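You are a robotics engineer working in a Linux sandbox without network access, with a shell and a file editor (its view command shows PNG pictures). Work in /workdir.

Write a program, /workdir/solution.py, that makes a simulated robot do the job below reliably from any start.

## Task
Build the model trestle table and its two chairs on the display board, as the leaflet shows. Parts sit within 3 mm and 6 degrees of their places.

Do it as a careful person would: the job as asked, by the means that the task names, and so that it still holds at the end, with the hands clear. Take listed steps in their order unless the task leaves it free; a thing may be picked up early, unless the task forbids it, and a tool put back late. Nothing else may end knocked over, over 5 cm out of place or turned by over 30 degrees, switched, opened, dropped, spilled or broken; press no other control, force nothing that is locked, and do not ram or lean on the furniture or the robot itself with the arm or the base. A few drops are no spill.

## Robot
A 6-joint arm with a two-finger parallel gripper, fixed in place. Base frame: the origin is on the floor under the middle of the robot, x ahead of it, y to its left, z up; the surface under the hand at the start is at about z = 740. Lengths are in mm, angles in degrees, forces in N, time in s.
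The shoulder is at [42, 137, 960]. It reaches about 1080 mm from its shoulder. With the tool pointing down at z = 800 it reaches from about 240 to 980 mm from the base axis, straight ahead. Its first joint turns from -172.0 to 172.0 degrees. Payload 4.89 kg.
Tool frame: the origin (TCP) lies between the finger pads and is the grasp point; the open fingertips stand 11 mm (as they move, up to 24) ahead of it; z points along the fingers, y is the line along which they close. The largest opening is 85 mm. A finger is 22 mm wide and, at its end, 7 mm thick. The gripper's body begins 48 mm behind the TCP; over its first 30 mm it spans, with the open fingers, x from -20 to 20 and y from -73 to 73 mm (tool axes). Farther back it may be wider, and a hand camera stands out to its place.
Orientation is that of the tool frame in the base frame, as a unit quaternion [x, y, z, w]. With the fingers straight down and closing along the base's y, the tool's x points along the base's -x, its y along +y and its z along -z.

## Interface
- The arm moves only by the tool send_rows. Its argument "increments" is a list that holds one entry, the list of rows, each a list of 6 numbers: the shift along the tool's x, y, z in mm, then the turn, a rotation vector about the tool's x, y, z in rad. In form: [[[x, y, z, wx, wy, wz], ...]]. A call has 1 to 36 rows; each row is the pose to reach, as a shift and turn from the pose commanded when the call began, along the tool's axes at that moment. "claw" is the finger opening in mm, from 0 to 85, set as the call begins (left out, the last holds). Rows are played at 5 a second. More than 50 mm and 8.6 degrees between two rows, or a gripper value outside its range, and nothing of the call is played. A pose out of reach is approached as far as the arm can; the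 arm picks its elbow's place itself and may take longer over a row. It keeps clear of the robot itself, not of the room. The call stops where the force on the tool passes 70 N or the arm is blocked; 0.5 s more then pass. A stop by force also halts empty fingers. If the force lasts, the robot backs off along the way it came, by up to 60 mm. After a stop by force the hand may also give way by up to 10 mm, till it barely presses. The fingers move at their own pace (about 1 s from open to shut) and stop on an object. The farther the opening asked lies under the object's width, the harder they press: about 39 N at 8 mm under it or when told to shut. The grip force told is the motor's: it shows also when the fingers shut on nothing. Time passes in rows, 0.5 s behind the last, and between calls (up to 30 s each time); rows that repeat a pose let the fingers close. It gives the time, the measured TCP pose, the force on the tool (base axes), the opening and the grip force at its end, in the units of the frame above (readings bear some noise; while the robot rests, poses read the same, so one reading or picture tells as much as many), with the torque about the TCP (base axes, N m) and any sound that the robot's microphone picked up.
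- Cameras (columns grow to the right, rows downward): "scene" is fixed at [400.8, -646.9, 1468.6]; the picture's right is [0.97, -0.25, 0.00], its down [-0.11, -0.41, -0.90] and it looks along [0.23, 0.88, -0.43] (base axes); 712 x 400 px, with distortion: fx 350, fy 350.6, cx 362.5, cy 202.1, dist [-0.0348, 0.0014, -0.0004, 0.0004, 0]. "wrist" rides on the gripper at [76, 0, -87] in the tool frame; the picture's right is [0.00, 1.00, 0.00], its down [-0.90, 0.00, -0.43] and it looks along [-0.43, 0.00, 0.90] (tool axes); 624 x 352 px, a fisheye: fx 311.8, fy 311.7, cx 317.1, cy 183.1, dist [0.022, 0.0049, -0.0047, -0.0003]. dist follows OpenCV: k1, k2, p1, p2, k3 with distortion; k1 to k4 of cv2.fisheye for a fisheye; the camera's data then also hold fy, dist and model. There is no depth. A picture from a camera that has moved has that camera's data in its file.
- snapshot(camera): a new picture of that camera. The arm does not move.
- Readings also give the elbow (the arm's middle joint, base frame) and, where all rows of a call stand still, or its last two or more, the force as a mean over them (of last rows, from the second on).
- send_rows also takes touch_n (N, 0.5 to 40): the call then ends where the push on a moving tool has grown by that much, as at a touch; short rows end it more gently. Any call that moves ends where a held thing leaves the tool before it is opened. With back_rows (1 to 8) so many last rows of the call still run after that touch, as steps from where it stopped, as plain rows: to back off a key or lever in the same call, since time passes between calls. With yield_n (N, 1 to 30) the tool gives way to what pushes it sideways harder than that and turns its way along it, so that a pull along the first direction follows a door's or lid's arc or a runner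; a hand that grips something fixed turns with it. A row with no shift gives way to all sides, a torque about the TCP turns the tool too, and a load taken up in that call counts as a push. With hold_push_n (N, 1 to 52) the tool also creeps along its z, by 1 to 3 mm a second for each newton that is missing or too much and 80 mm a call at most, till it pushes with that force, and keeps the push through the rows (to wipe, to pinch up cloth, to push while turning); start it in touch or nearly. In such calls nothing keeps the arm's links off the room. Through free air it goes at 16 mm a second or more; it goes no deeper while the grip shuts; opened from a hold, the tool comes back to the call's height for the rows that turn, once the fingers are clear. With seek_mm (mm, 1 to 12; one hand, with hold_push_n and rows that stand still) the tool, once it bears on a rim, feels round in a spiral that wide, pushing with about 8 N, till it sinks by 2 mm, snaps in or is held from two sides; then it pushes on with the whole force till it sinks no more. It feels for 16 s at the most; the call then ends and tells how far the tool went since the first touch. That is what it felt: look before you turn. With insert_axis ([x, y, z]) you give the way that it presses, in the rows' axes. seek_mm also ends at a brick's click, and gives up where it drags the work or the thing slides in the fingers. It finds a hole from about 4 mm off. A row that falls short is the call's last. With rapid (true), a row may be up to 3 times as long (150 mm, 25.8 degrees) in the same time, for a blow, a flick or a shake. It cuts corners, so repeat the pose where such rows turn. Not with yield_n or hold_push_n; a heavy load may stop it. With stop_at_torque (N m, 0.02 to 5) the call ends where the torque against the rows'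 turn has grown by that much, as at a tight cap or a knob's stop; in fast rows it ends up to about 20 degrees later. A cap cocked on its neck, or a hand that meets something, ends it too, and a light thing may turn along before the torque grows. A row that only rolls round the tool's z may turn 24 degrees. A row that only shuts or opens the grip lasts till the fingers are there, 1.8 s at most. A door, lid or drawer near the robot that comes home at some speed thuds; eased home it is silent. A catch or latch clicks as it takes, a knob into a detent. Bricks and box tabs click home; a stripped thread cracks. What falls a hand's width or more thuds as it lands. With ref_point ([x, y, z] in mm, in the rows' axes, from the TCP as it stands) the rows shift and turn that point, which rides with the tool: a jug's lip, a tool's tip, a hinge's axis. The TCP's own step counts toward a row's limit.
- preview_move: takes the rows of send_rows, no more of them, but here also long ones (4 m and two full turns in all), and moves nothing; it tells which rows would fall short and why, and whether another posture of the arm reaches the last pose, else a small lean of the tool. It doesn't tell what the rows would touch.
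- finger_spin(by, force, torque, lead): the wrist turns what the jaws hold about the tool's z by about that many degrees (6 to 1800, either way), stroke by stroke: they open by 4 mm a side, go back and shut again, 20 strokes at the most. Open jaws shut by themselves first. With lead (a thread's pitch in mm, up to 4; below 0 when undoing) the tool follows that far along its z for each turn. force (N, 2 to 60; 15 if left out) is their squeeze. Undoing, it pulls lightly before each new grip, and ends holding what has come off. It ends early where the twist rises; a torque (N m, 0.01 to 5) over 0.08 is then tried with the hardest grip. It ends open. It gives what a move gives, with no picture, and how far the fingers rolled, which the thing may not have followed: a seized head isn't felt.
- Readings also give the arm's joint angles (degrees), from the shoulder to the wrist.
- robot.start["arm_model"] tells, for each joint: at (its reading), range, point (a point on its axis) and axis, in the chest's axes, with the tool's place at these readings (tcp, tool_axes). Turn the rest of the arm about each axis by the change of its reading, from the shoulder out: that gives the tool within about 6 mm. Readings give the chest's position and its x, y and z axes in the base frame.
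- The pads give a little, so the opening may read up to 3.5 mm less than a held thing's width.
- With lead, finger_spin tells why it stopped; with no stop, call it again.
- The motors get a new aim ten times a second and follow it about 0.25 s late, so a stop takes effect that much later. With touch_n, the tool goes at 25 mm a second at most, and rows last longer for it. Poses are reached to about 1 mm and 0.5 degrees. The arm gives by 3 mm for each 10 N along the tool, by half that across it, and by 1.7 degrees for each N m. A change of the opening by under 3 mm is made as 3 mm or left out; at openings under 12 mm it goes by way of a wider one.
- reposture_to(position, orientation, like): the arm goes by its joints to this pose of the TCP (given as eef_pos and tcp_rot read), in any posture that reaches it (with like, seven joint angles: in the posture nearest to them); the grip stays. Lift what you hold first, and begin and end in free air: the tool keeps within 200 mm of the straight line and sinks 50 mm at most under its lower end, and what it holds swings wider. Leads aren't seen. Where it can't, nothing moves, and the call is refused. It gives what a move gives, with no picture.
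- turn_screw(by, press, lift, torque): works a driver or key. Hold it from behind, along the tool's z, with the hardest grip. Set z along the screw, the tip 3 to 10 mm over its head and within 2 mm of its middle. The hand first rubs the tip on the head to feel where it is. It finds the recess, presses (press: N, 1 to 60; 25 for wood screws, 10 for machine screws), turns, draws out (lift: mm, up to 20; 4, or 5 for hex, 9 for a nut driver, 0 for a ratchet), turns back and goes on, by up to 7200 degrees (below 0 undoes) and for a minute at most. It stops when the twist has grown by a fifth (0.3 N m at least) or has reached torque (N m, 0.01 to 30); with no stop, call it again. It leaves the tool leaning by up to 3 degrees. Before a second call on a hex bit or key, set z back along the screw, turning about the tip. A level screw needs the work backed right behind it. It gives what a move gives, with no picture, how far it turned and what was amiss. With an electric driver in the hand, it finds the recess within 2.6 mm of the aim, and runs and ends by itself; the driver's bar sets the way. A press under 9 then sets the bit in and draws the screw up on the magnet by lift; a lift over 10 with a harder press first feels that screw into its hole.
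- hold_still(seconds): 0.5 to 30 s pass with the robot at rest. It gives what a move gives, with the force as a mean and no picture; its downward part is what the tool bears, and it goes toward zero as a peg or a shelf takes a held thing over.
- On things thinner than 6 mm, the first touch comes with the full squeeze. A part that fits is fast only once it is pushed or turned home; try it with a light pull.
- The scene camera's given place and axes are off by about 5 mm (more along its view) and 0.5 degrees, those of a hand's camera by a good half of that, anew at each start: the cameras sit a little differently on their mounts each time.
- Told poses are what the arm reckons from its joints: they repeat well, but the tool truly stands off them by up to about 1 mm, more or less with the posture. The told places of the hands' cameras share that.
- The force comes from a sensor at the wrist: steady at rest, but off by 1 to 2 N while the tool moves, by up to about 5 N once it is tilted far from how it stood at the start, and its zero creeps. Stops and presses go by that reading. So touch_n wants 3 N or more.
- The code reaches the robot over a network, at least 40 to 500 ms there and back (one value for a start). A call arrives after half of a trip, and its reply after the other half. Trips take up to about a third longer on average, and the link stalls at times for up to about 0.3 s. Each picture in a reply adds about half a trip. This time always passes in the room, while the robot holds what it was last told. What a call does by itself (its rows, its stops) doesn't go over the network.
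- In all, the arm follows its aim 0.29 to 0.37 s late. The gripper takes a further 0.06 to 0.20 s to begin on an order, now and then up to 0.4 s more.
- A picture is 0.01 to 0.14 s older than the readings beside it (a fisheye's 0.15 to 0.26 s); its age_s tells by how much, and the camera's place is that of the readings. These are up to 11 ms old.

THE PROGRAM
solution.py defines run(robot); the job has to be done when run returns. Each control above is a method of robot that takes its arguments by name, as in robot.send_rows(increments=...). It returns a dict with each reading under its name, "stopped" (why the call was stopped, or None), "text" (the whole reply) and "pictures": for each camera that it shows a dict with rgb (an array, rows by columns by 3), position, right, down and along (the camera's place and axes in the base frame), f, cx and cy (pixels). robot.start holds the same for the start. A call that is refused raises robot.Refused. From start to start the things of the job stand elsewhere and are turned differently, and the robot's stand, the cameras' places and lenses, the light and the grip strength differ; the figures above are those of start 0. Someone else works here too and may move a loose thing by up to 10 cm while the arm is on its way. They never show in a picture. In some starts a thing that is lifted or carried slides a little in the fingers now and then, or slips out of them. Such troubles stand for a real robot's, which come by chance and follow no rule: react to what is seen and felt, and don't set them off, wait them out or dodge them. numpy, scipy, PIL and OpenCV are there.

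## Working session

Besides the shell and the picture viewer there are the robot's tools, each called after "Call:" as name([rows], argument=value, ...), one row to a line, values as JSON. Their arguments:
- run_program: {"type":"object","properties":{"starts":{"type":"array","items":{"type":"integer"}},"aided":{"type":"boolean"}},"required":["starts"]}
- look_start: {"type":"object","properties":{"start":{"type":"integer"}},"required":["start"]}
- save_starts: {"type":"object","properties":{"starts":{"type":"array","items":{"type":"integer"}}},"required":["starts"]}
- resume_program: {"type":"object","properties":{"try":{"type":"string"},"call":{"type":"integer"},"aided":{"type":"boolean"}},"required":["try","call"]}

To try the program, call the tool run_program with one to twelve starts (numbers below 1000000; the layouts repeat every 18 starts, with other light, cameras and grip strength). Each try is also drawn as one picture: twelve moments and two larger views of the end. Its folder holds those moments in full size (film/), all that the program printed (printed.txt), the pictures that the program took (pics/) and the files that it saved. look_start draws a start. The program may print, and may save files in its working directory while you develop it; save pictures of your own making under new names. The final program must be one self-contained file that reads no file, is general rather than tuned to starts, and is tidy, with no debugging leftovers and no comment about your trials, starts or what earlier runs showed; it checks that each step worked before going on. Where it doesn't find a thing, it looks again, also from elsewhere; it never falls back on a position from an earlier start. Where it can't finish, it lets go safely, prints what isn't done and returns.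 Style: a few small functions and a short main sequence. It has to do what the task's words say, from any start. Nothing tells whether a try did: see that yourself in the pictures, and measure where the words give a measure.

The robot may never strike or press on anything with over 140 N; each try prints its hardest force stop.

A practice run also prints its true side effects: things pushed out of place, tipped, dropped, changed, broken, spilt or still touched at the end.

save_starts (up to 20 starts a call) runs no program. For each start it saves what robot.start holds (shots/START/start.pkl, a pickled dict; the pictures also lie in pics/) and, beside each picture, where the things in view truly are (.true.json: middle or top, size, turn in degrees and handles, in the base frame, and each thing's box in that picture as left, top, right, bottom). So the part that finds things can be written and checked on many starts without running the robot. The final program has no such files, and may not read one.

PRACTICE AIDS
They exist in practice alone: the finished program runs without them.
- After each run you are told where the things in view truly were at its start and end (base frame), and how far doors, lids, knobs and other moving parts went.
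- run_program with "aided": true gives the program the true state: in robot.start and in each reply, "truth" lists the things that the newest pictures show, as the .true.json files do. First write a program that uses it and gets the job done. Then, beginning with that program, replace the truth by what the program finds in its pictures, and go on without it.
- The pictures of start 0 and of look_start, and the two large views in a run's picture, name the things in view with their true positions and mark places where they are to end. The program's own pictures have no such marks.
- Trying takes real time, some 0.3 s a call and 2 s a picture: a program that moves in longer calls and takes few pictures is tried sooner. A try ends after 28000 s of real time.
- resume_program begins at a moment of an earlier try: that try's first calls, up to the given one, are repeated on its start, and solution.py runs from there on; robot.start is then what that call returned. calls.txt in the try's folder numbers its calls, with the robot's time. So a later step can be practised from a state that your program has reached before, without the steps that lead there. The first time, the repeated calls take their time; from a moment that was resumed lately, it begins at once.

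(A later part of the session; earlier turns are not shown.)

```bash
cd /workdir && ls -la src dev && wc -l src/*.py && cat src/10_geometry.py src/20_shapes.py src/30_kit.py
```

```text
dev:
total 136
drwxr-xr-x 3 agent agent 4096 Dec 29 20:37 .
drwxr-xr-x 9 agent agent 4096 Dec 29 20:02 ..
-rw-r--r-- 1 agent agent  272 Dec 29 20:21 all6.sh
-rw-r--r-- 1 agent agent 6566 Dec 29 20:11 cal18.pkl
-rw-r--r-- 1 agent agent  372 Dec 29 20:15 data.py
-rw-r--r-- 1 agent agent 1785 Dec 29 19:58 e1.py
-rw-r--r-- 1 agent agent 1112 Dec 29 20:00 e2.py
-rw-r--r-- 1 agent agent  244 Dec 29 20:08 e3.py
-rw-r--r-- 1 agent agent  412 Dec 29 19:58 exp_head.py
-rw-r--r-- 1 agent agent 2202 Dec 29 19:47 explore_head.py
-rw-r--r-- 1 agent agent 2146 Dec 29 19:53 geo.py
-rw-r--r-- 1 agent agent 1293 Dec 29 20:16 lib.py
-rw-r--r-- 1 agent agent  789 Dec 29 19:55 m2.py
-rw-r--r-- 1 agent agent 1213 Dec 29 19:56 m3.py
-rw-r--r-- 1 agent agent 2658 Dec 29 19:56 m4.py
-rw-r--r-- 1 agent agent 1333 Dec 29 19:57 m5.py
-rw-r--r-- 1 agent agent 1831 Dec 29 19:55 measure.py
drwxr-xr-x 2 agent agent 4096 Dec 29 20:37 parts
-rw-r--r-- 1 agent agent 3184 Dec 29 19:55 pmodels.py
-rw-r--r-- 1 agent agent  516 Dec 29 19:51 sheet.py
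-rw-r--r-- 1 agent agent  418 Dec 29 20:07 show_run.py
-rw-r--r-- 1 agent agent  960 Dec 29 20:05 t1.py
-rw-r--r-- 1 agent agent 2074 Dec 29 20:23 t10.py
-rw-r--r-- 1 agent agent 1763 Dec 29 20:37 t11.py
-rw-r--r-- 1 agent agent 1131 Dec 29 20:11 t2.py
-rw-r--r-- 1 agent agent  663 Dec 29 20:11 t3.py
-rw-r--r-- 1 agent agent  661 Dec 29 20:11 t4.py
-rw-r--r-- 1 agent agent  771 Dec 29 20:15 t5.py
-rw-r--r-- 1 agent agent 1322 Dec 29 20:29 t6.py
-rw-r--r-- 1 agent agent  497 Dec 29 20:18 t7.py
-rw-r--r-- 1 agent agent  612 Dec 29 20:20 t8.py
-rw-r--r-- 1 agent agent 1228 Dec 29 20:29 t9.py
-rw-r--r-- 1 agent agent  522 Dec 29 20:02 truth.py

src:
total 72
drwxr-xr-x 2 agent agent  4096 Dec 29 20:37 .
drwxr-xr-x 9 agent agent  4096 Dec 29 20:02 ..
-rw-r--r-- 1 agent agent  1862 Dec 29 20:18 10_geometry.py
-rw-r--r-- 1 agent agent  5558 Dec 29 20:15 20_shapes.py
-rw-r--r-- 1 agent agent  5918 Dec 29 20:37 30_kit.py
-rw-r--r-- 1 agent agent 10427 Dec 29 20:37 40_vision.py
-rw-r--r-- 1 agent agent  4637 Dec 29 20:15 50_arm.py
-rw-r--r-- 1 agent agent  3671 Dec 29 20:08 60_board.py
-rw-r--r-- 1 agent agent 12082 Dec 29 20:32 65_scene.py
-rw-r--r-- 1 agent agent  6804 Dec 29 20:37 70_plan.py
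   72 src/10_geometry.py
  103 src/20_shapes.py
  128 src/30_kit.py
  192 src/40_vision.py
  105 src/50_arm.py
   69 src/60_board.py
  227 src/65_scene.py
  140 src/70_plan.py
 1036 total
from dataclasses import dataclass
from functools import cached_property, lru_cache
from itertools import product

import cv2
import numpy as np
from scipy.ndimage import gaussian_filter1d, map_coordinates
from scipy.spatial.transform import Rotation

X, Y, Z = np.eye(3)


# ---------------------------------------------------------------- poses (4 x 4, mm)

def shift(x=0.0, y=0.0, z=0.0):
    pose = np.eye(4)
    pose[:3, 3] = x, y, z
    return pose


def turn(axis, degrees):
    return twist(np.r_[0, 0, 0, np.radians(degrees) * np.asarray(axis)])


def twist(vector):
    """The pose for a shift and a rotation vector."""
    pose = shift(*vector[:3])
    pose[:3, :3] = cv2.Rodrigues(np.array(vector[3:], float))[0]
    return pose


def untwist(pose):
    return np.r_[pose[:3, 3], Rotation.from_matrix(pose[:3, :3]).as_rotvec()]


def inv(pose):
    back = np.eye(4)
    back[:3, :3], back[:3, 3] = pose[:3, :3].T, -pose[:3, 3] @ pose[:3, :3]
    return back


def apply(pose, points):
    return np.asarray(points, float) @ pose[:3, :3].T + pose[:3, 3]


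def grid(low, high, cell, z=0.0):
    """Rows of points over a level rectangle."""
    x, y = np.meshgrid(np.arange(low[0], high[0], cell), np.arange(low[1], high[1], cell))
    return np.stack([x, y, np.full(x.shape, z)], -1)


def unit(vectors):
    return vectors / (np.linalg.norm(vectors, axis=-1, keepdims=True) + 1e-12)


def gap(a, b):
    """Distance (mm) and angle (degrees) between two poses."""
    step = untwist(inv(a) @ b)
    return np.linalg.norm(step[:3]), np.degrees(np.linalg.norm(step[3:]))


def heading(vector):
    return np.degrees(np.arctan2(vector[1], vector[0]))


def tilt(pose):
    """How far the pose's z leans from the vertical (degrees)."""
    return np.degrees(np.arccos(np.clip(pose[2, 2], -1, 1)))


def wrap(degrees):
    return (degrees + 180) % 360 - 180


# ---------------------------------------------------------------- shapes

BENCH, WOOD, PALE, HOLE, CLOTH, LINE, SOCKET, RIM, HAND = range(9)
BRIGHTNESS = np.array([1.0, 0.45, 1.0, 0.12, 1.0, 0.65, 0.1, 0.25, np.nan])


def ring(x, y, z, wide, deep, sides=4):
    """The corners of a level rectangle, or of a regular polygon."""
    angles = (np.arange(sides) + 0.5) * 2 * np.pi / sides
    reach = 0.5 / (np.cos(np.pi / 4) if sides == 4 else 1)
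    return np.c_[x + wide * reach * np.cos(angles), y + deep * reach * np.sin(angles), np.full(sides, z)]


def block(x, y, z, wide, deep, high, tone=WOOD, sides=4, bevel=0.0):
    """A list of convex solids, each as two rings of corners and a tone; the top may be bevelled."""
    neck = ring(x, y, z + high - 1.5 * bevel, wide, deep, sides)
    solids = [(ring(x, y, z, wide, deep, sides), neck, tone)]
    if bevel:
        solids.append((neck, ring(x, y, z + high, wide - 2 * bevel, deep - 2 * bevel, sides), tone))
    return solids


def patch(x, y, z, wide, deep, tone=HOLE, sides=4):
    """A hole's mouth or a printed line on a level face."""
    return block(x, y, z - 0.02, wide, deep, 0.04, tone, sides)


def slab(outline, thick):
    """A convex outline in x and z, drawn out along y."""
    x, z = np.transpose(outline)
    return [(np.c_[x, 0 * x - thick / 2, z], np.c_[x, 0 * x + thick / 2, z], WOOD)]


def arch(z, inner, outer, thick, way):
    """Half a ring about height z; it bulges upward (way 1) or downward (way -1)."""
    rays = [np.array([np.cos(a), way * np.sin(a)]) for a in np.linspace(0, np.pi, 11)]
    return [solid for a, b in zip(rays, rays[1:])
            for solid in slab(np.array([a * inner, a * outer, b * outer, b * inner]) + [0, z], thick)]


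class Shape:
    """A union of convex solids, with points spread along their edges."""

    def __init__(self, solids, pitch=2.0):
        self.tones = np.array([tone for _, _, tone in solids])
        self.corners = np.vstack([np.vstack(solid[:2]) for solid in solids])
        self.low, self.high = self.corners.min(0), self.corners.max(0)
        self.middle = (self.low + self.high) / 2
        self.rings = [np.vstack(solid[:2]) for solid in solids]
        self.planes = np.tile([0.0, 0, 0, 1e3], (len(solids), 2 + max(len(s[0]) for s in solids), 1))
        marks = []
        for planes, (a, b, _) in zip(self.planes, solids):
            a2, b2, centre = np.roll(a, -1, 0), np.roll(b, -1, 0), (a + b).mean(0) / 2
            normals = unit(np.vstack([np.cross(a2 - a, b - a), np.cross(a[1] - a[0], a[2] - a[0]),
                                      np.cross(b[1] - b[0], b[2] - b[0])]))
            anchors = np.vstack([a, a[0], b[0]])
            normals *= np.sign(np.sum(normals * (anchors - centre), 1))[:, None]
            planes[:len(normals)] = np.c_[normals, np.sum(normals * anchors, 1)]
            for i in range(len(a)):
                edges = [(a[i], a2[i], normals[i], normals[-2]), (b[i], b2[i], normals[i], normals[-1]),
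                         (a[i], b[i], normals[i], normals[(i - 1) % len(a)])]
                for p, q, left, right in edges if abs(a - b).max() > 0.1 else [(a[i], a2[i], *normals[-2:])]:
                    length = np.linalg.norm(q - p)
                    count = int(length / max(pitch, length / 40) + 0.5)
                    marks += [(p + (q - p) * (k + 1) / (count + 1), (q - p) / length, left, right) for k in range(count)]
        self.points, self.tangents, self.left, self.right = np.transpose(marks, (1, 0, 2))
        self.hubs = np.array([r.mean(0) for r in self.rings])
        self.radii = np.array([np.linalg.norm(r - hub, axis=1).max() for r, hub in zip(self.rings, self.hubs)])

    def distance(self, points):
        """About how far the points lie outside each solid (below zero: inside)."""
        return (np.einsum('spk,nk->nsp', self.planes[..., :3], points) - self.planes[..., 3]).max(2)

    def cast(self, eye, rays):
        """Range, tone and face normal of what each ray from the eye meets first."""
        depth, tone, normal = np.full(len(rays), np.inf), np.full(len(rays), BENCH), np.zeros((len(rays), 3))
        hubs = self.hubs - eye
        ray, solid = np.nonzero(np.sum(hubs ** 2, 1) - np.maximum(rays @ hubs.T, 0) ** 2 < self.radii ** 2)
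        planes = self.planes[solid]
        slope = np.einsum('npk,nk->np', planes[..., :3], rays[ray]) + 1e-12
        meet = (self.planes[..., 3] - self.planes[..., :3] @ eye)[solid] / slope
        enters = np.where(slope < 0, meet, -np.inf)
        enter, leave = enters.max(1), np.where(slope > 0, meet, np.inf).min(1)
        hits = np.nonzero((enter < leave) & (leave > 0))[0]
        hits = hits[np.argsort(-enter[hits])]
        depth[ray[hits]], tone[ray[hits]] = enter[hits], self.tones[solid[hits]]
        normal[ray[hits]] = planes[hits, enters[hits].argmax(1), :3]
        return depth, tone, normal


def cast(bodies, eye, rays):
    """Like Shape.cast, for a list of (shape, pose)."""
    depth, tone, normal = np.full(len(rays), np.inf), np.full(len(rays), BENCH), np.zeros((len(rays), 3))
    for shape, pose in bodies:
        hub = apply(pose, shape.middle) - eye
        near = np.nonzero(hub @ hub - np.maximum(rays @ hub, 0) ** 2 < np.sum((shape.high - shape.middle) ** 2))[0]
        if len(near):
            d, t, n = shape.cast(apply(inv(pose), eye), rays[near] @ pose[:3, :3])
            first = d < depth[near]
            depth[near[first]], tone[near[first]], normal[near[first]] = d[first], t[first], n[first] @ pose[:3, :3].T
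    return depth, tone, normal


# ---------------------------------------------------------------- the kit (origin under each part's middle)

BOTH = (-1, 1)
DECK = 13.8             # the board's thickness
TABLE_Y = -31.6         # the table's long axis on the board; the chairs stand toward +y


def board_shape():
    solids = block(0, 0, 0, 290.2, 220.2, DECK, RIM) + patch(0, 0, DECK, 290.2, 220.2, CLOTH)
    for k in range(-2, 2):
        solids += patch(0, 11.5 + 57.2 * k, DECK + 0.03, 288, 3.4, LINE)
    for k in range(-2, 3):
        for y0, y1 in ((-109, -93), (-78, -36), (-21, 21), (37, 78), (94, 109)):
            solids += patch(13.05 + 58 * k, (y0 + y1) / 2, DECK + 0.03, 3.4, y1 - y0, LINE)
    for side in BOTH:
        solids += [s for x in (34.5, 81.5) for y in (52.4, 95.9) for s in patch(side * x, y, DECK + 0.06, 7.2, 7.2, SOCKET)]
        solids += [s for y in BOTH for s in block(side * 78, TABLE_Y + 42.2 * y, DECK, 6.2, 6.2, 8.5, PALE)]
    return Shape(solids, pitch=3)


def frame_shape():
    solids = block(0, 0, 46.2, 55.4, 53.4, 7.3) + block(0, -24.4, 53.5, 55.4, 4.6, 3.5) + block(0, 20.45, 53.5, 55.4, 12.5, 3.5)
    for side in BOTH:
        solids += block(side * 24.95, -3.95, 53.5, 5.5, 36.5, 3.5) + patch(side * 22.5, 21.15, 57, 5.8, 5.8)
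        solids += block(side * 23.5, -0.65, 20.3, 3, 43.6, 3)
        solids += block(side * 23.5, -22.4, 0, 7, 7, 46.3) + block(side * 23.5, 21.1, 0, 7, 7, 46.3)
    return Shape(solids)


def splat_shape():
    solids = block(0, 0, 53.2, 45, 4.5, 4.3) + block(0, 0, 16.2, 45, 4.5, 4.3) + block(0, 0, 33, 8, 5, 8)
    for side in BOTH:
        solids += block(side * 22.5, 0, 0, 5.2, 5.2, 8, PALE) + block(side * 22.5, 0, 8, 6.75, 6.65, 49.5)
        solids += block(side * 22.5, 0, 57.5, 5.2, 5.2, 7.5, PALE, bevel=1)
    return Shape(solids)


def holes(xs, z, wide, deep, sides=4):
    return [solid for x in xs for solid in patch(x, 0, z, wide, deep, sides=sides)]


def foot_shape():
    solids = slab([(-55.8, 0), (55.8, 0), (55.8, 8.6), (52.4, 12), (-52.4, 12), (-55.8, 8.6)], 17.4)
    for side in BOTH:
        solids += patch(side * 42.2, 0, 12, 6.7, 6.7) + patch(side * 42.2, 0, 0, 6.7, 6.7)
        solids += block(side * 23, 0, 12, 6.2, 6.2, 8, PALE, bevel=1)
    return Shape(solids)


def lower_shape():
    return Shape(arch(0, 16.4, 29.7, 13.7, 1) + block(0, 0, 20, 20, 13.7, 9.8) + block(0, 0, 29.8, 8.2, 6.2, 22, PALE, bevel=1))


def upper_shape():
    tenons = [s for side in BOTH for s in block(side * 23, 0, 29.7, 6.1, 6.1, 8, PALE, bevel=1)]
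    return Shape(arch(29.7, 16.2, 29.8, 13.7, -1) + block(0, 0, 0, 21, 13.7, 8) + tenons)


def bearer_shape():
    dowels = [s for k in (-1, 0, 1) for s in block(k * 46.2, 0, 8.6, 5.4, 5.4, 8.5, PALE, 8, bevel=1.2)]
    return Shape(block(0, 0, 0, 127.8, 15.9, 8.6) + dowels + holes((-23, 23), 8.6, 6.5, 6.5) + holes((-23, 23), 0, 6.5, 6.5))


def bar_shape(length, width, hole, sides):
    return Shape(block(0, 0, 0, length, width, 8.4) + holes((-78, 78), 8.4, *hole, sides))


BOARD = board_shape()
LEAFLET = Shape([s for k in range(9) for s in block(0, 100 + 4 * k, 30 * k, 430, 200 - 21 * k, 30, CLOTH)], pitch=20)
SHAPES = {
    'frame': frame_shape(),
    'seat': Shape(block(0, 0, 0.3, 41.2, 33.4, 11.7)),
    'splat': splat_shape(),
    'crest': Shape(block(0, 0, 0, 58.4, 10.3, 16.3) + holes((-22.5, 22.5), 0, 5.8, 5.8)),
    'foot': foot_shape(),
    'lower': lower_shape(),
    'stretcher': bar_shape(207.2, 17.8, (6.6, 8.6), 4),
    'upper': upper_shape(),
    'bearer': bearer_shape(),
    'plank': bar_shape(259.4, 43.7, (5.8, 5.8), 8),
}

# The ways in which each kind can lie, with how unusual they are.
UPRIGHT, ON_SIDE = [(np.eye(4), 0.0)], [(turn(X, 90 * side), 0.1) for side in BOTH]
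RESTS = {
    'frame': UPRIGHT + ON_SIDE + [(turn(X, 180), 0.1)] + [(turn(Y, 90 * side), 0.1) for side in BOTH],
    'seat': UPRIGHT,
    'splat': UPRIGHT + ON_SIDE,
    'crest': UPRIGHT + ON_SIDE[:1],
    'foot': UPRIGHT + ON_SIDE,
    'lower': UPRIGHT + ON_SIDE,
    'stretcher': UPRIGHT,
    'upper': UPRIGHT + ON_SIDE + [(turn(Y, 16 * side), 0.1) for side in BOTH],
    'bearer': UPRIGHT + ON_SIDE,
    'plank': UPRIGHT,
}
# Turns that leave a part's outline much the same, so that only its holes tell them apart.
LOOKALIKES = {
    'frame': [turn(Z, 90 * k) for k in (1, 2, 3)],
    'seat': [turn(Z, 90)],
    'crest': [shift(z=8.15) @ turn(X, 90 * k) @ shift(z=-8.15) for k in (1, 2, 3)],
}
COUNTS = {kind: {'stretcher': 1, 'plank': 3}.get(kind, 2) for kind in SHAPES}

# How far each kind sinks over its pegs, or into its holes.
SINK = {'frame': 5.0, 'seat': 3.5, 'splat': 8.0, 'crest': 7.5, 'foot': 8.5,
        'lower': 8.0, 'stretcher': 22.0, 'upper': 13.6, 'bearer': 8.0, 'plank': 8.5}


def along(stations, z, deep, high):
    return [(1, (x, 0, z), (24, deep, high), abs(x) / max(stations) * 2.5) for x in np.unique(np.outer(stations, BOTH))]


# Boxes by which each kind can be gripped: the axis along which the fingers close, middle, size and a cost.
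HANDLES = {
    'frame': [(0, (0, 0, 51.6), (55.4, 53.4, 10.8), 0), (1, (0, 0, 51.6), (55.4, 53.4, 10.8), 0.7)],
    'seat': [(0, (0, 0, 7), (43, 35, 12), 0.3), (1, (0, 0, 7), (43, 35, 12), 0)],
    'splat': [(0, (0, 0, 43), (51.8, 6.6, 29), 0)],
    'crest': [(0, (0, 0, 8.2), (58.4, 10.3, 16.3), 0), (1, (0, 0, 8.2), (30, 10.3, 16.3), 1)],
    'foot': along((0, 12, 24, 36), 6, 17.4, 12) + [(2, (0, 0, 6), (16, 17.4, 12), 1)],
    'lower': [(1, (0, 0, 23), (24, 13.7, 13.4), 0), (0, (0, 0, 42), (8.2, 6.2, 18), 2), (0, (0, 0, 4), (59.2, 13.7, 8), 2)],
    'stretcher': along((0, 15, 30, 45), 4.2, 17.8, 8.4) + [(2, (0, 0, 4.2), (24, 17.8, 8.4), 1)],
    'upper': [(1, (0, 0, 8), (30, 13.7, 16), 0), (0, (0, 0, 25), (59.4, 13.7, 9.4), 1)],
    'bearer': along((0, 12, 24, 36, 48), 4.3, 15.9, 8.6) + [(2, (23 * side, 0, 4.3), (16, 15.9, 8.6), 1) for side in BOTH],
    'plank': along((0, 20, 40, 60, 80, 100), 4.2, 43.7, 8.4),
}
```

```bash
cd /workdir && cat src/40_vision.py src/50_arm.py src/60_board.py
```

```text
# ---------------------------------------------------------------- pictures and edge fitting

MOUNT = shift(76.5, 0, -86.55) @ turn(Y, -25.48) @ turn(Z, 90)   # the wrist camera in the tool frame


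def tip_reach(opening):
    """How far the fingertips stand ahead of the TCP."""
    return 24.5 - 57 + np.sqrt(57 ** 2 - (opening / 2 - 5) ** 2)


@lru_cache(maxsize=None)
def hand_shape(opening):
    """The fingers with their links, then the gripper's body, the camera and the wrist, in the tool frame."""
    tip, solids = tip_reach(opening), []
    for side in (-1, 1):
        rings = [ring(0, side * (opening / 2 + out), tip - back, wide, deep) for out, back, wide, deep in
                 ((3.8, 0, 22, 7.6), (5, 20, 22, 10), (7.5, 37, 24, 15), (10, 37, 39, 20), (16, 46, 39, 32), (17, 56, 39, 32))]
        rings.append(ring(0, side * 38, -85, 39, 68))
        solids += [(rings[k + 1], rings[k], HAND) for k in (0, 1, 3, 4, 5)]
    solids += block(0, 0, -80, 42, 90, 30, HAND) + block(0, 0, -300, 92, 92, 222, HAND, 8)
    solids += block(82, 0, -126, 44, 46, 48, HAND) + block(52, 0, -150, 50, 20, 45, HAND) + block(-45, 0, -130, 30, 46, 48, HAND)
    return Shape(solids + block(0, 0, -300, 124, 124, 115, HAND, 8), pitch=3.5)


class Camera:
    """What is learnt about the wrist camera: its error on its mount, and the bench's colour as it shows it."""

    def __init__(self):
        self.correction, self.tint = np.eye(4), np.array([0.26, -0.42])


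class View:
    """A picture from the wrist camera."""

    def __init__(self, picture, opening, camera):
        self.camera, self.wood, self.rgb = camera, None, picture['rgb'].astype(np.float32)
        self.grey = self.rgb @ np.float32([0.45, 0.45, 0.1])
        self.focal = np.array([picture['f'], picture['fy']])
        self.centre = np.array([picture['cx'], picture['cy']])
        self.dist = np.array(picture['dist'])
        self.told = shift(*picture['position'])
        axes = np.stack([picture['right'], picture['down'], picture['along']], 1)
        self.told[:3, :3] = Rotation.from_matrix(axes).as_matrix()
        self.tool = self.told @ inv(MOUNT)
        self.clear = 1 - self.cover([apply(self.tool, corners) for corners in hand_shape(round(opening)).rings[:10]])
        self.clear = cv2.erode(self.clear, np.ones((7, 7)), borderValue=0)

    @property
    def pose(self):
        return self.told @ self.camera.correction

    @property
    def eye(self):
        return self.pose[:3, 3]

    @cached_property
    def paleness(self):
        """Brightness, weighted so that the dark red wood stands out from shadows on the bench."""
        return self.rgb @ np.float32([-2, 1 + 2 * np.exp(self.camera.tint[0]), 0])

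    @cached_property
    def hues(self):
        """How much redder and how much bluer than green each pixel is."""
        logs = np.log(cv2.GaussianBlur(self.rgb, (0, 0), 0.7) + 4)
        return logs[..., ::2] - logs[..., 1:2]

    def cover(self, solids):
        """The pixels covered by convex solids, given by their corners."""
        mask = np.zeros(self.grey.shape, np.uint8)
        for corners in solids:
            lines = corners[:, None, None] + np.linspace(0, 1, 5)[:, None] * (corners - corners[:, None])[:, :, None]
            cv2.fillConvexPoly(mask, cv2.convexHull(np.int32(self.pixels(lines.reshape(-1, 3)))), 1)
        return mask

    def lens(self, local):
        """The pixels of points in the camera's frame."""
        radius = np.hypot(local[..., 0], local[..., 1]) + 1e-9
        angle = np.minimum(np.arctan2(radius, local[..., 2]), 1.5)
        bent = angle * (1 + angle ** 2 * np.polyval(self.dist[::-1], angle ** 2))
        return self.centre + self.focal * local[..., :2] * (bent / radius)[..., None]

    def pixels(self, points):
        return self.lens(apply(inv(self.pose), points))

    def sample(self, image, points):
        """The values of an image at a list or a grid of points."""
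        pixels = self.pixels(points if np.ndim(points) == 3 else np.reshape(points, (1, -1, 3))).astype(np.float32)
        if not pixels.size:
            return np.zeros((0, *image.shape[2:]))
        return cv2.remap(image, pixels, None, cv2.INTER_LINEAR).reshape(np.shape(points)[:-1] + image.shape[2:])

    def sees(self, points):
        """Whether these points are in the picture and clear of the fingers."""
        return self.sample(self.clear, points) > 0


class Edges:
    """Where a shape's edges should show in a view, and how strong an edge the picture has near each."""
    STEP = 0.5

    def __init__(self, view, shape, pose, others, reach):
        points, tangents = apply(pose, shape.points), shape.tangents @ pose[:3, :3].T
        sight = shape.points - apply(inv(pose), view.eye)
        left, right = np.sum(sight * shape.left, 1) < 0, np.sum(sight * shape.right, 1) < 0
        sharp = np.sum(shape.left * shape.right, 1) < 0.75
        keep = np.nonzero(((left != right) | (left & sharp)) & view.sees(points))[0]
        sight = points[keep] - view.eye
        distance = np.linalg.norm(sight, axis=1)
        across = unit(np.cross(tangents[keep], sight))
        wide = distance / view.focal[0] * 2.0
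        offsets = np.stack([-wide, 0 * wide - 0.1, 0 * wide + 0.1, wide])[..., None]
        hits = cast([(shape, pose)] + others, view.eye, unit(sight + offsets * across).reshape(-1, 3))
        depth, tone, normal = (a.reshape(4, len(keep), *a.shape[1:]) for a in hits)
        depth = np.minimum(depth, 1e4)
        step = np.log(BRIGHTNESS[tone[2]] / BRIGHTNESS[tone[1]])
        crease = (tone[1] == WOOD) & (tone[2] == WOOD) & (
            (np.sum(normal[1] * normal[2], 1) < 0.5) | (abs(depth[1] - depth[2]) > 4))
        crease &= (np.sum(normal[0] * normal[1], 1) > 0.9) & (np.sum(normal[2] * normal[3], 1) > 0.9)
        good = ((abs(step) > 0.3) | crease) & (depth[1:3].max(0) > distance - 0.6)
        good &= (tone[0] == tone[1]) & (tone[2] == tone[3])
        self.index = keep[good]
        self.view, self.points, self.tones = view, shape.points[self.index], tone[1:3, good].T
        self.sign = np.where(crease, 0, np.sign(step))[good]
        self.trust = np.where(crease[good] | (self.tones == HOLE).any(1), 0.3, 1.0)
        self.origin = view.pixels(points[self.index])
        self.along = unit(view.pixels(points[self.index] + 0.1 * tangents[self.index]) - self.origin)
        self.normal = self.along[:, ::-1] * [1, -1]
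        self.normal *= np.sign(np.sum(self.normal * (
            view.pixels(points[self.index] + 0.1 * across[good]) - self.origin), 1))[:, None]
        self.search(reach)

    def search(self, reach):
        """Find the few strongest edges of the right sense on each point's normal."""
        steps = np.arange(-reach - 2, reach + 2.01, self.STEP)
        grid = (self.origin[:, None, None] + steps[:, None, None] * self.normal[:, None, None]
                + np.array([-1, 0, 1])[:, None] * self.along[:, None, None])
        grey, pale = (map_coordinates(image, [grid[..., 1], grid[..., 0]], order=1, mode='nearest').mean(2)
                      for image in (self.view.grey, self.view.paleness))
        outline = (self.tones == WOOD).any(1) & (self.trust == 1)
        profile = np.where(outline[:, None], 0.7 * pale, grey)
        slope = gaussian_filter1d(profile, 1.4, order=1, mode='nearest') / self.STEP
        slope = np.where(self.sign[:, None] == 0, abs(slope), slope * self.sign[:, None])
        before, at, after = slope[:, 1:-3], slope[:, 2:-2], slope[:, 3:-1]
        peaks = np.where((at > before) & (at >= after) & (at > 0), at, 0)
        fine = steps[2:-2] + self.STEP * 0.5 * (after - before) / np.maximum(2 * at - before - after, 1e-6)
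        level = gaussian_filter1d(grey, 3.0, mode='nearest')[:, 2:-2] + 15
        best = np.argsort(-peaks, 1)[:, :4]
        self.offsets = np.take_along_axis(np.where(peaks > 0, fine, 0), best, 1)
        contrast = np.take_along_axis(peaks / level, best, 1)
        self.strength = contrast ** 2 / (contrast ** 2 + 0.06 ** 2)

    def moved(self, local):
        """How far the points have moved along their normals, with the shape at this pose to the camera."""
        return np.sum((self.view.lens(apply(local, self.points)) - self.origin) * self.normal, 1)

    def match(self, local, spread):
        """The miss (px) and weight of each point against its likeliest edge."""
        miss = self.offsets - self.moved(local)[:, None]
        weight = self.strength / (1 + (miss / spread) ** 2) ** 2
        best = weight.argmax(1)[:, None]
        return np.take_along_axis(miss, best, 1)[:, 0], np.take_along_axis(weight, best, 1)[:, 0] * self.trust


def solve(edges, locals_of, start, slack, spreads):
    """Robust least squares: the parameters, loosely held at zero, that put the edges on the pictures."""
    values = np.array(start, float)
    for spread in spreads:
        now = locals_of(values)
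        miss, weight = np.hstack([e.match(local, spread) for e, local in zip(edges, now)])
        base = np.hstack([e.moved(local) for e, local in zip(edges, now)])
        slopes = np.stack([np.hstack([e.moved(local) for e, local in zip(edges, locals_of(values + step))]) - base
                           for step in np.eye(len(values)) * 1e-4], 1) / 1e-4
        weight = weight / (1 + spread ** 2)
        stiffness = slopes.T @ (slopes * weight[:, None]) + np.diag(slack ** -2.0)
        values += np.linalg.solve(stiffness, slopes.T @ (weight * miss) - values / slack ** 2)
    return values


def refine(shape, pose, views, slack, others=(), reaches=(8, 3), frame=None):
    """Fit a pose to the views. slack: how far it may shift (mm) and turn (degrees) along the frame's axes."""
    frame = shift(*apply(pose, shape.middle)) if frame is None else frame
    slack, rest = np.array(slack) * np.repeat([1, np.pi / 180], 3), inv(frame) @ pose
    cameras, values = [inv(view.pose) @ frame for view in views], np.zeros(6)
    for reach in reaches:
        edges = [Edges(view, shape, frame @ twist(values) @ rest, list(others), reach) for view in views]
        values = solve(edges, lambda v: [camera @ twist(v) @ rest for camera in cameras], values, slack,
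                       np.geomspace(0.6 * reach, 0.25 * reach, 4))
    pose = frame @ twist(values) @ rest
    weights = np.hstack([e.match(inv(e.view.pose) @ pose, 1.5)[1] for e in edges])
    return pose, weights.sum() / (sum(e.trust.sum() for e in edges) + 5)


# ---------------------------------------------------------------- the arm

SHOULDER = np.array([60.0, 0.0, 960.0])   # where the first two joint axes cross
BENCH_Z = 740.0


def pointing(point, yaw, lean=0.0):
    """The tool pointing down, its camera on the near side of the heading yaw, its fingers leaning along it."""
    return shift(*point) @ turn(Z, yaw) @ turn(Y, 180 - lean)


def bearing(point):
    return heading(np.asarray(point)[:2] - SHOULDER[:2])


def posture(tool):
    """How far the wrist is from the shoulder (mm) and how far the last joint is rolled (degrees)."""
    wrist = apply(tool, [0, 0, -242]) - SHOULDER
    swing = turn(Z, heading(wrist) - np.degrees(np.arcsin(min(1, 134 / np.hypot(*wrist[:2])))))
    link = unit(np.cross(tool[:3, 2], swing[:3, 1]))
    stretch = np.linalg.norm(wrist - 134 * swing[:3, 1] - 100 * link)
    return stretch, np.degrees(np.arctan2(link @ tool[:3, 1], -link @ tool[:3, 0]))


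def reachable(tool, limit=808.0):
    stretch, roll = posture(tool)
    return 300 < stretch < limit and abs(roll) < 150


class Arm:
    """Moves the tool through poses in the base frame and keeps the latest readings."""

    def __init__(self, robot):
        self.robot, self.camera, self.offset = robot, Camera(), np.zeros(3)
        self.read(robot.start)

    def read(self, reply):
        self.reply = reply
        self.pose = shift(*reply['eef_pos'] + self.offset)
        self.pose[:3, :3] = Rotation.from_quat(reply['tcp_rot']).as_matrix()
        self.force, self.width, self.stopped = np.array(reply['wrist_force']), reply['width'], reply['stopped']

    def move(self, *poses, step=40.0, rest=0, **options):
        """Go through the poses in straight lines; tells whether it went all the way."""
        path, last = [], self.pose
        for pose in poses:
            distance, angle = gap(last, pose)
            count = max(1, int(np.ceil(max(distance / step, angle / 8))))
            path += [last @ twist(untwist(inv(last) @ pose) * (k + 1) / count) for k in range(count)]
            last = pose
        path += [last] * rest
        for first in range(0, len(path), 36):
            rows = [untwist(inv(self.pose) @ pose).tolist() for pose in path[first:first + 36]]
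            self.read(self.robot.send_rows(increments=[rows], **options))
            if self.stopped:
                break
        return not self.stopped

    def nudge(self, offset, step=40.0, rest=0, **options):
        """Shift by so much (base axes) from the pose last commanded."""
        count = max(1, int(np.ceil(np.linalg.norm(offset) / step)))
        row = np.r_[np.asarray(offset) @ self.pose[:3, :3], 0, 0, 0]
        rows = [(row * min(k + 1, count) / count).tolist() for k in range(count + rest)]
        self.read(self.robot.send_rows(increments=[rows], **options))

    def grip(self, opening):
        self.nudge([0, 0, 0], claw=float(opening))

    def travel(self, goal, height, **options):
        """Rise to the height, cross over with the wrist turning the free way round, and come down to the goal."""
        ends = [withdrawn(pose, height) for pose in (self.pose, goal)]
        rolls = [posture(pose)[1] for pose in ends]
        if abs(rolls[0] - rolls[1]) > 120:
            middle = (ends[0][:3, 3] + ends[1][:3, 3]) / 2
            ends.insert(1, withdrawn(pointing(middle, bearing(middle) - np.mean(rolls)), height))
        return self.move(*ends, goal, rest=2, **options)

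    def look(self):
        """Take a picture; it also tells the tool's pose more finely than the readings do."""
        view = View(self.robot.snapshot(camera='wrist')['pictures']['wrist'], self.width, self.camera)
        self.offset = self.offset + view.tool[:3, 3] - self.pose[:3, 3]
        self.pose = view.tool
        return view


def withdrawn(tool, height):
    """The pose lifted to at least this height, and drawn in as far as the arm needs for that."""
    tool = shift(z=max(0, height - tool[2, 3])) @ tool
    inward = shift(*-4 * unit((tool[:3, 3] - SHOULDER) * [1, 1, 0]))
    for _ in range(80):
        if posture(tool)[0] > 812:
            tool = inward @ tool
    return tool


def vantage(target, yaw, distance, lean=-12.0):
    """A tool pose that has the target in clear sight, as steeply from above as the arm's reach allows."""
    sight = apply(MOUNT, distance * unit(np.array([0, -0.14, 1])))
    for yaw, lean in [(yaw, lean)] + [(yaw + wrap(bearing(target) - yaw) * min(1, k / 12), lean + 2.5 * k) for k in range(1, 24)]:
        tool = pointing(target, yaw, lean) @ shift(*-sight)
        if reachable(tool):
            break
    return withdrawn(tool, 0)


# ---------------------------------------------------------------- the board, and the camera's true mounting

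def board_guesses(view):
    """Poses of blue patches about as large as the board, and whether each is wholly in the picture."""
    origin, half, cell = shift(*view.eye[:2], BENCH_Z + DECK), 600, 3
    rgb, seen = view.plan(origin, half, cell)
    rgb = cv2.GaussianBlur(rgb, (0, 0), 1)
    blue = seen & (rgb[..., 2] > 0.74 * rgb[..., 0]) & (rgb[..., 1] > 40)
    blue = cv2.morphologyEx(np.uint8(blue), cv2.MORPH_CLOSE, np.ones((9, 9)))
    blue = cv2.morphologyEx(blue, cv2.MORPH_OPEN, np.ones((5, 5)))
    for outline in cv2.findContours(blue, cv2.RETR_EXTERNAL, cv2.CHAIN_APPROX_SIMPLE)[0]:
        centre, sides, angle = cv2.minAreaRect(outline)
        if abs(max(sides) * cell - 290) < 45 and abs(min(sides) * cell - 220) < 45:
            place = origin @ shift(*np.array(centre) * cell - half, -DECK)
            yield from (place @ turn(Z, angle + 90 * (sides[0] < sides[1]) + flip) for flip in (0, 180))


def spot_board(view):
    fits = [refine(BOARD, guess, [view], (15, 15, 8, 1, 1, 5), reaches=(16, 8, 3)) for guess in board_guesses(view)]
    pose, quality = max(fits, key=lambda fit: fit[1], default=(None, 0))
    return pose if quality > 0.3 else None


def find_board(arm):
    """Look over the bench, ever farther to the sides, till the board shows."""
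    ahead = bearing(arm.pose[:3, 3])
    for swing in (0, 20, 40, 60, -20, -40, -60, 80, -80):
        for radius in (620, 480, 760):
            point = apply(turn(Z, ahead + swing), [radius, 0, 0]) + [*SHOULDER[:2], BENCH_Z]
            arm.travel(vantage(point, ahead + swing, 520), BENCH_Z + 350, claw=85)
            board = spot_board(arm.look())
            if board is not None:
                return board
    raise Trouble('the display board was not found')


def calibrate(arm, board):
    """See the board from several sides, and fit its pose together with the camera's error on its mount."""
    views, centre = [], apply(board, [0, 0, DECK])
    for swing, lean, distance in ((0, -20, 330), (-80, -25, 270), (-60, 20, 270), (0, 25, 270), (60, 20, 270), (80, -25, 270), (0, -5, 230)):
        arm.travel(vantage(centre, bearing(centre) + swing, distance, lean), BENCH_Z + 120)
        views.append(arm.look())
    values, slack = np.zeros(12), np.array([5, 5, 5, 0.01, 0.01, 0.01, 10, 10, 5, 0.002, 0.002, 0.1])
    board = shift(*board[:2, 3], BENCH_Z) @ turn(Z, heading(board[:3, 0]))
    for reach in (20, 10, 5, 3):
        for view in views:
            view.pose = view.told @ twist(values[:6])
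        edges = [Edges(view, BOARD, board @ twist(values[6:]), [], reach) for view in views]
        values = solve(edges, lambda v: [inv(view.told @ twist(v[:6])) @ board @ twist(v[6:]) for view in views],
                       values, slack, np.geomspace(0.6 * reach, 0.25 * reach, 4))
    arm.correction = twist(values[:6])
    for view in views:
        view.pose = view.told @ arm.correction
    board = board @ twist(values[6:])
    print('calibration', values[:3].round(2), np.degrees(values[3:6]).round(2), board[:3, 3].round(1), round(heading(board[:3, 0]), 1),
          [round(refine(BOARD, board, [view], (1e-3,) * 6, reaches=(3,))[1], 2) for view in views])
    return board, views


def survey(arm, board):
    """Overlapping pictures of the bench all round the board."""
    views = []
    for y, xs in ((-170, (-350, -130, 90, 290, 480)), (130, (480, 290, 90, -130, -330))):
        for x in xs:
            arm.travel(vantage(apply(board, [x, y, 0]), heading(board[:3, 1]), 400), BENCH_Z + 230)
            views.append(arm.look())
    return views
```

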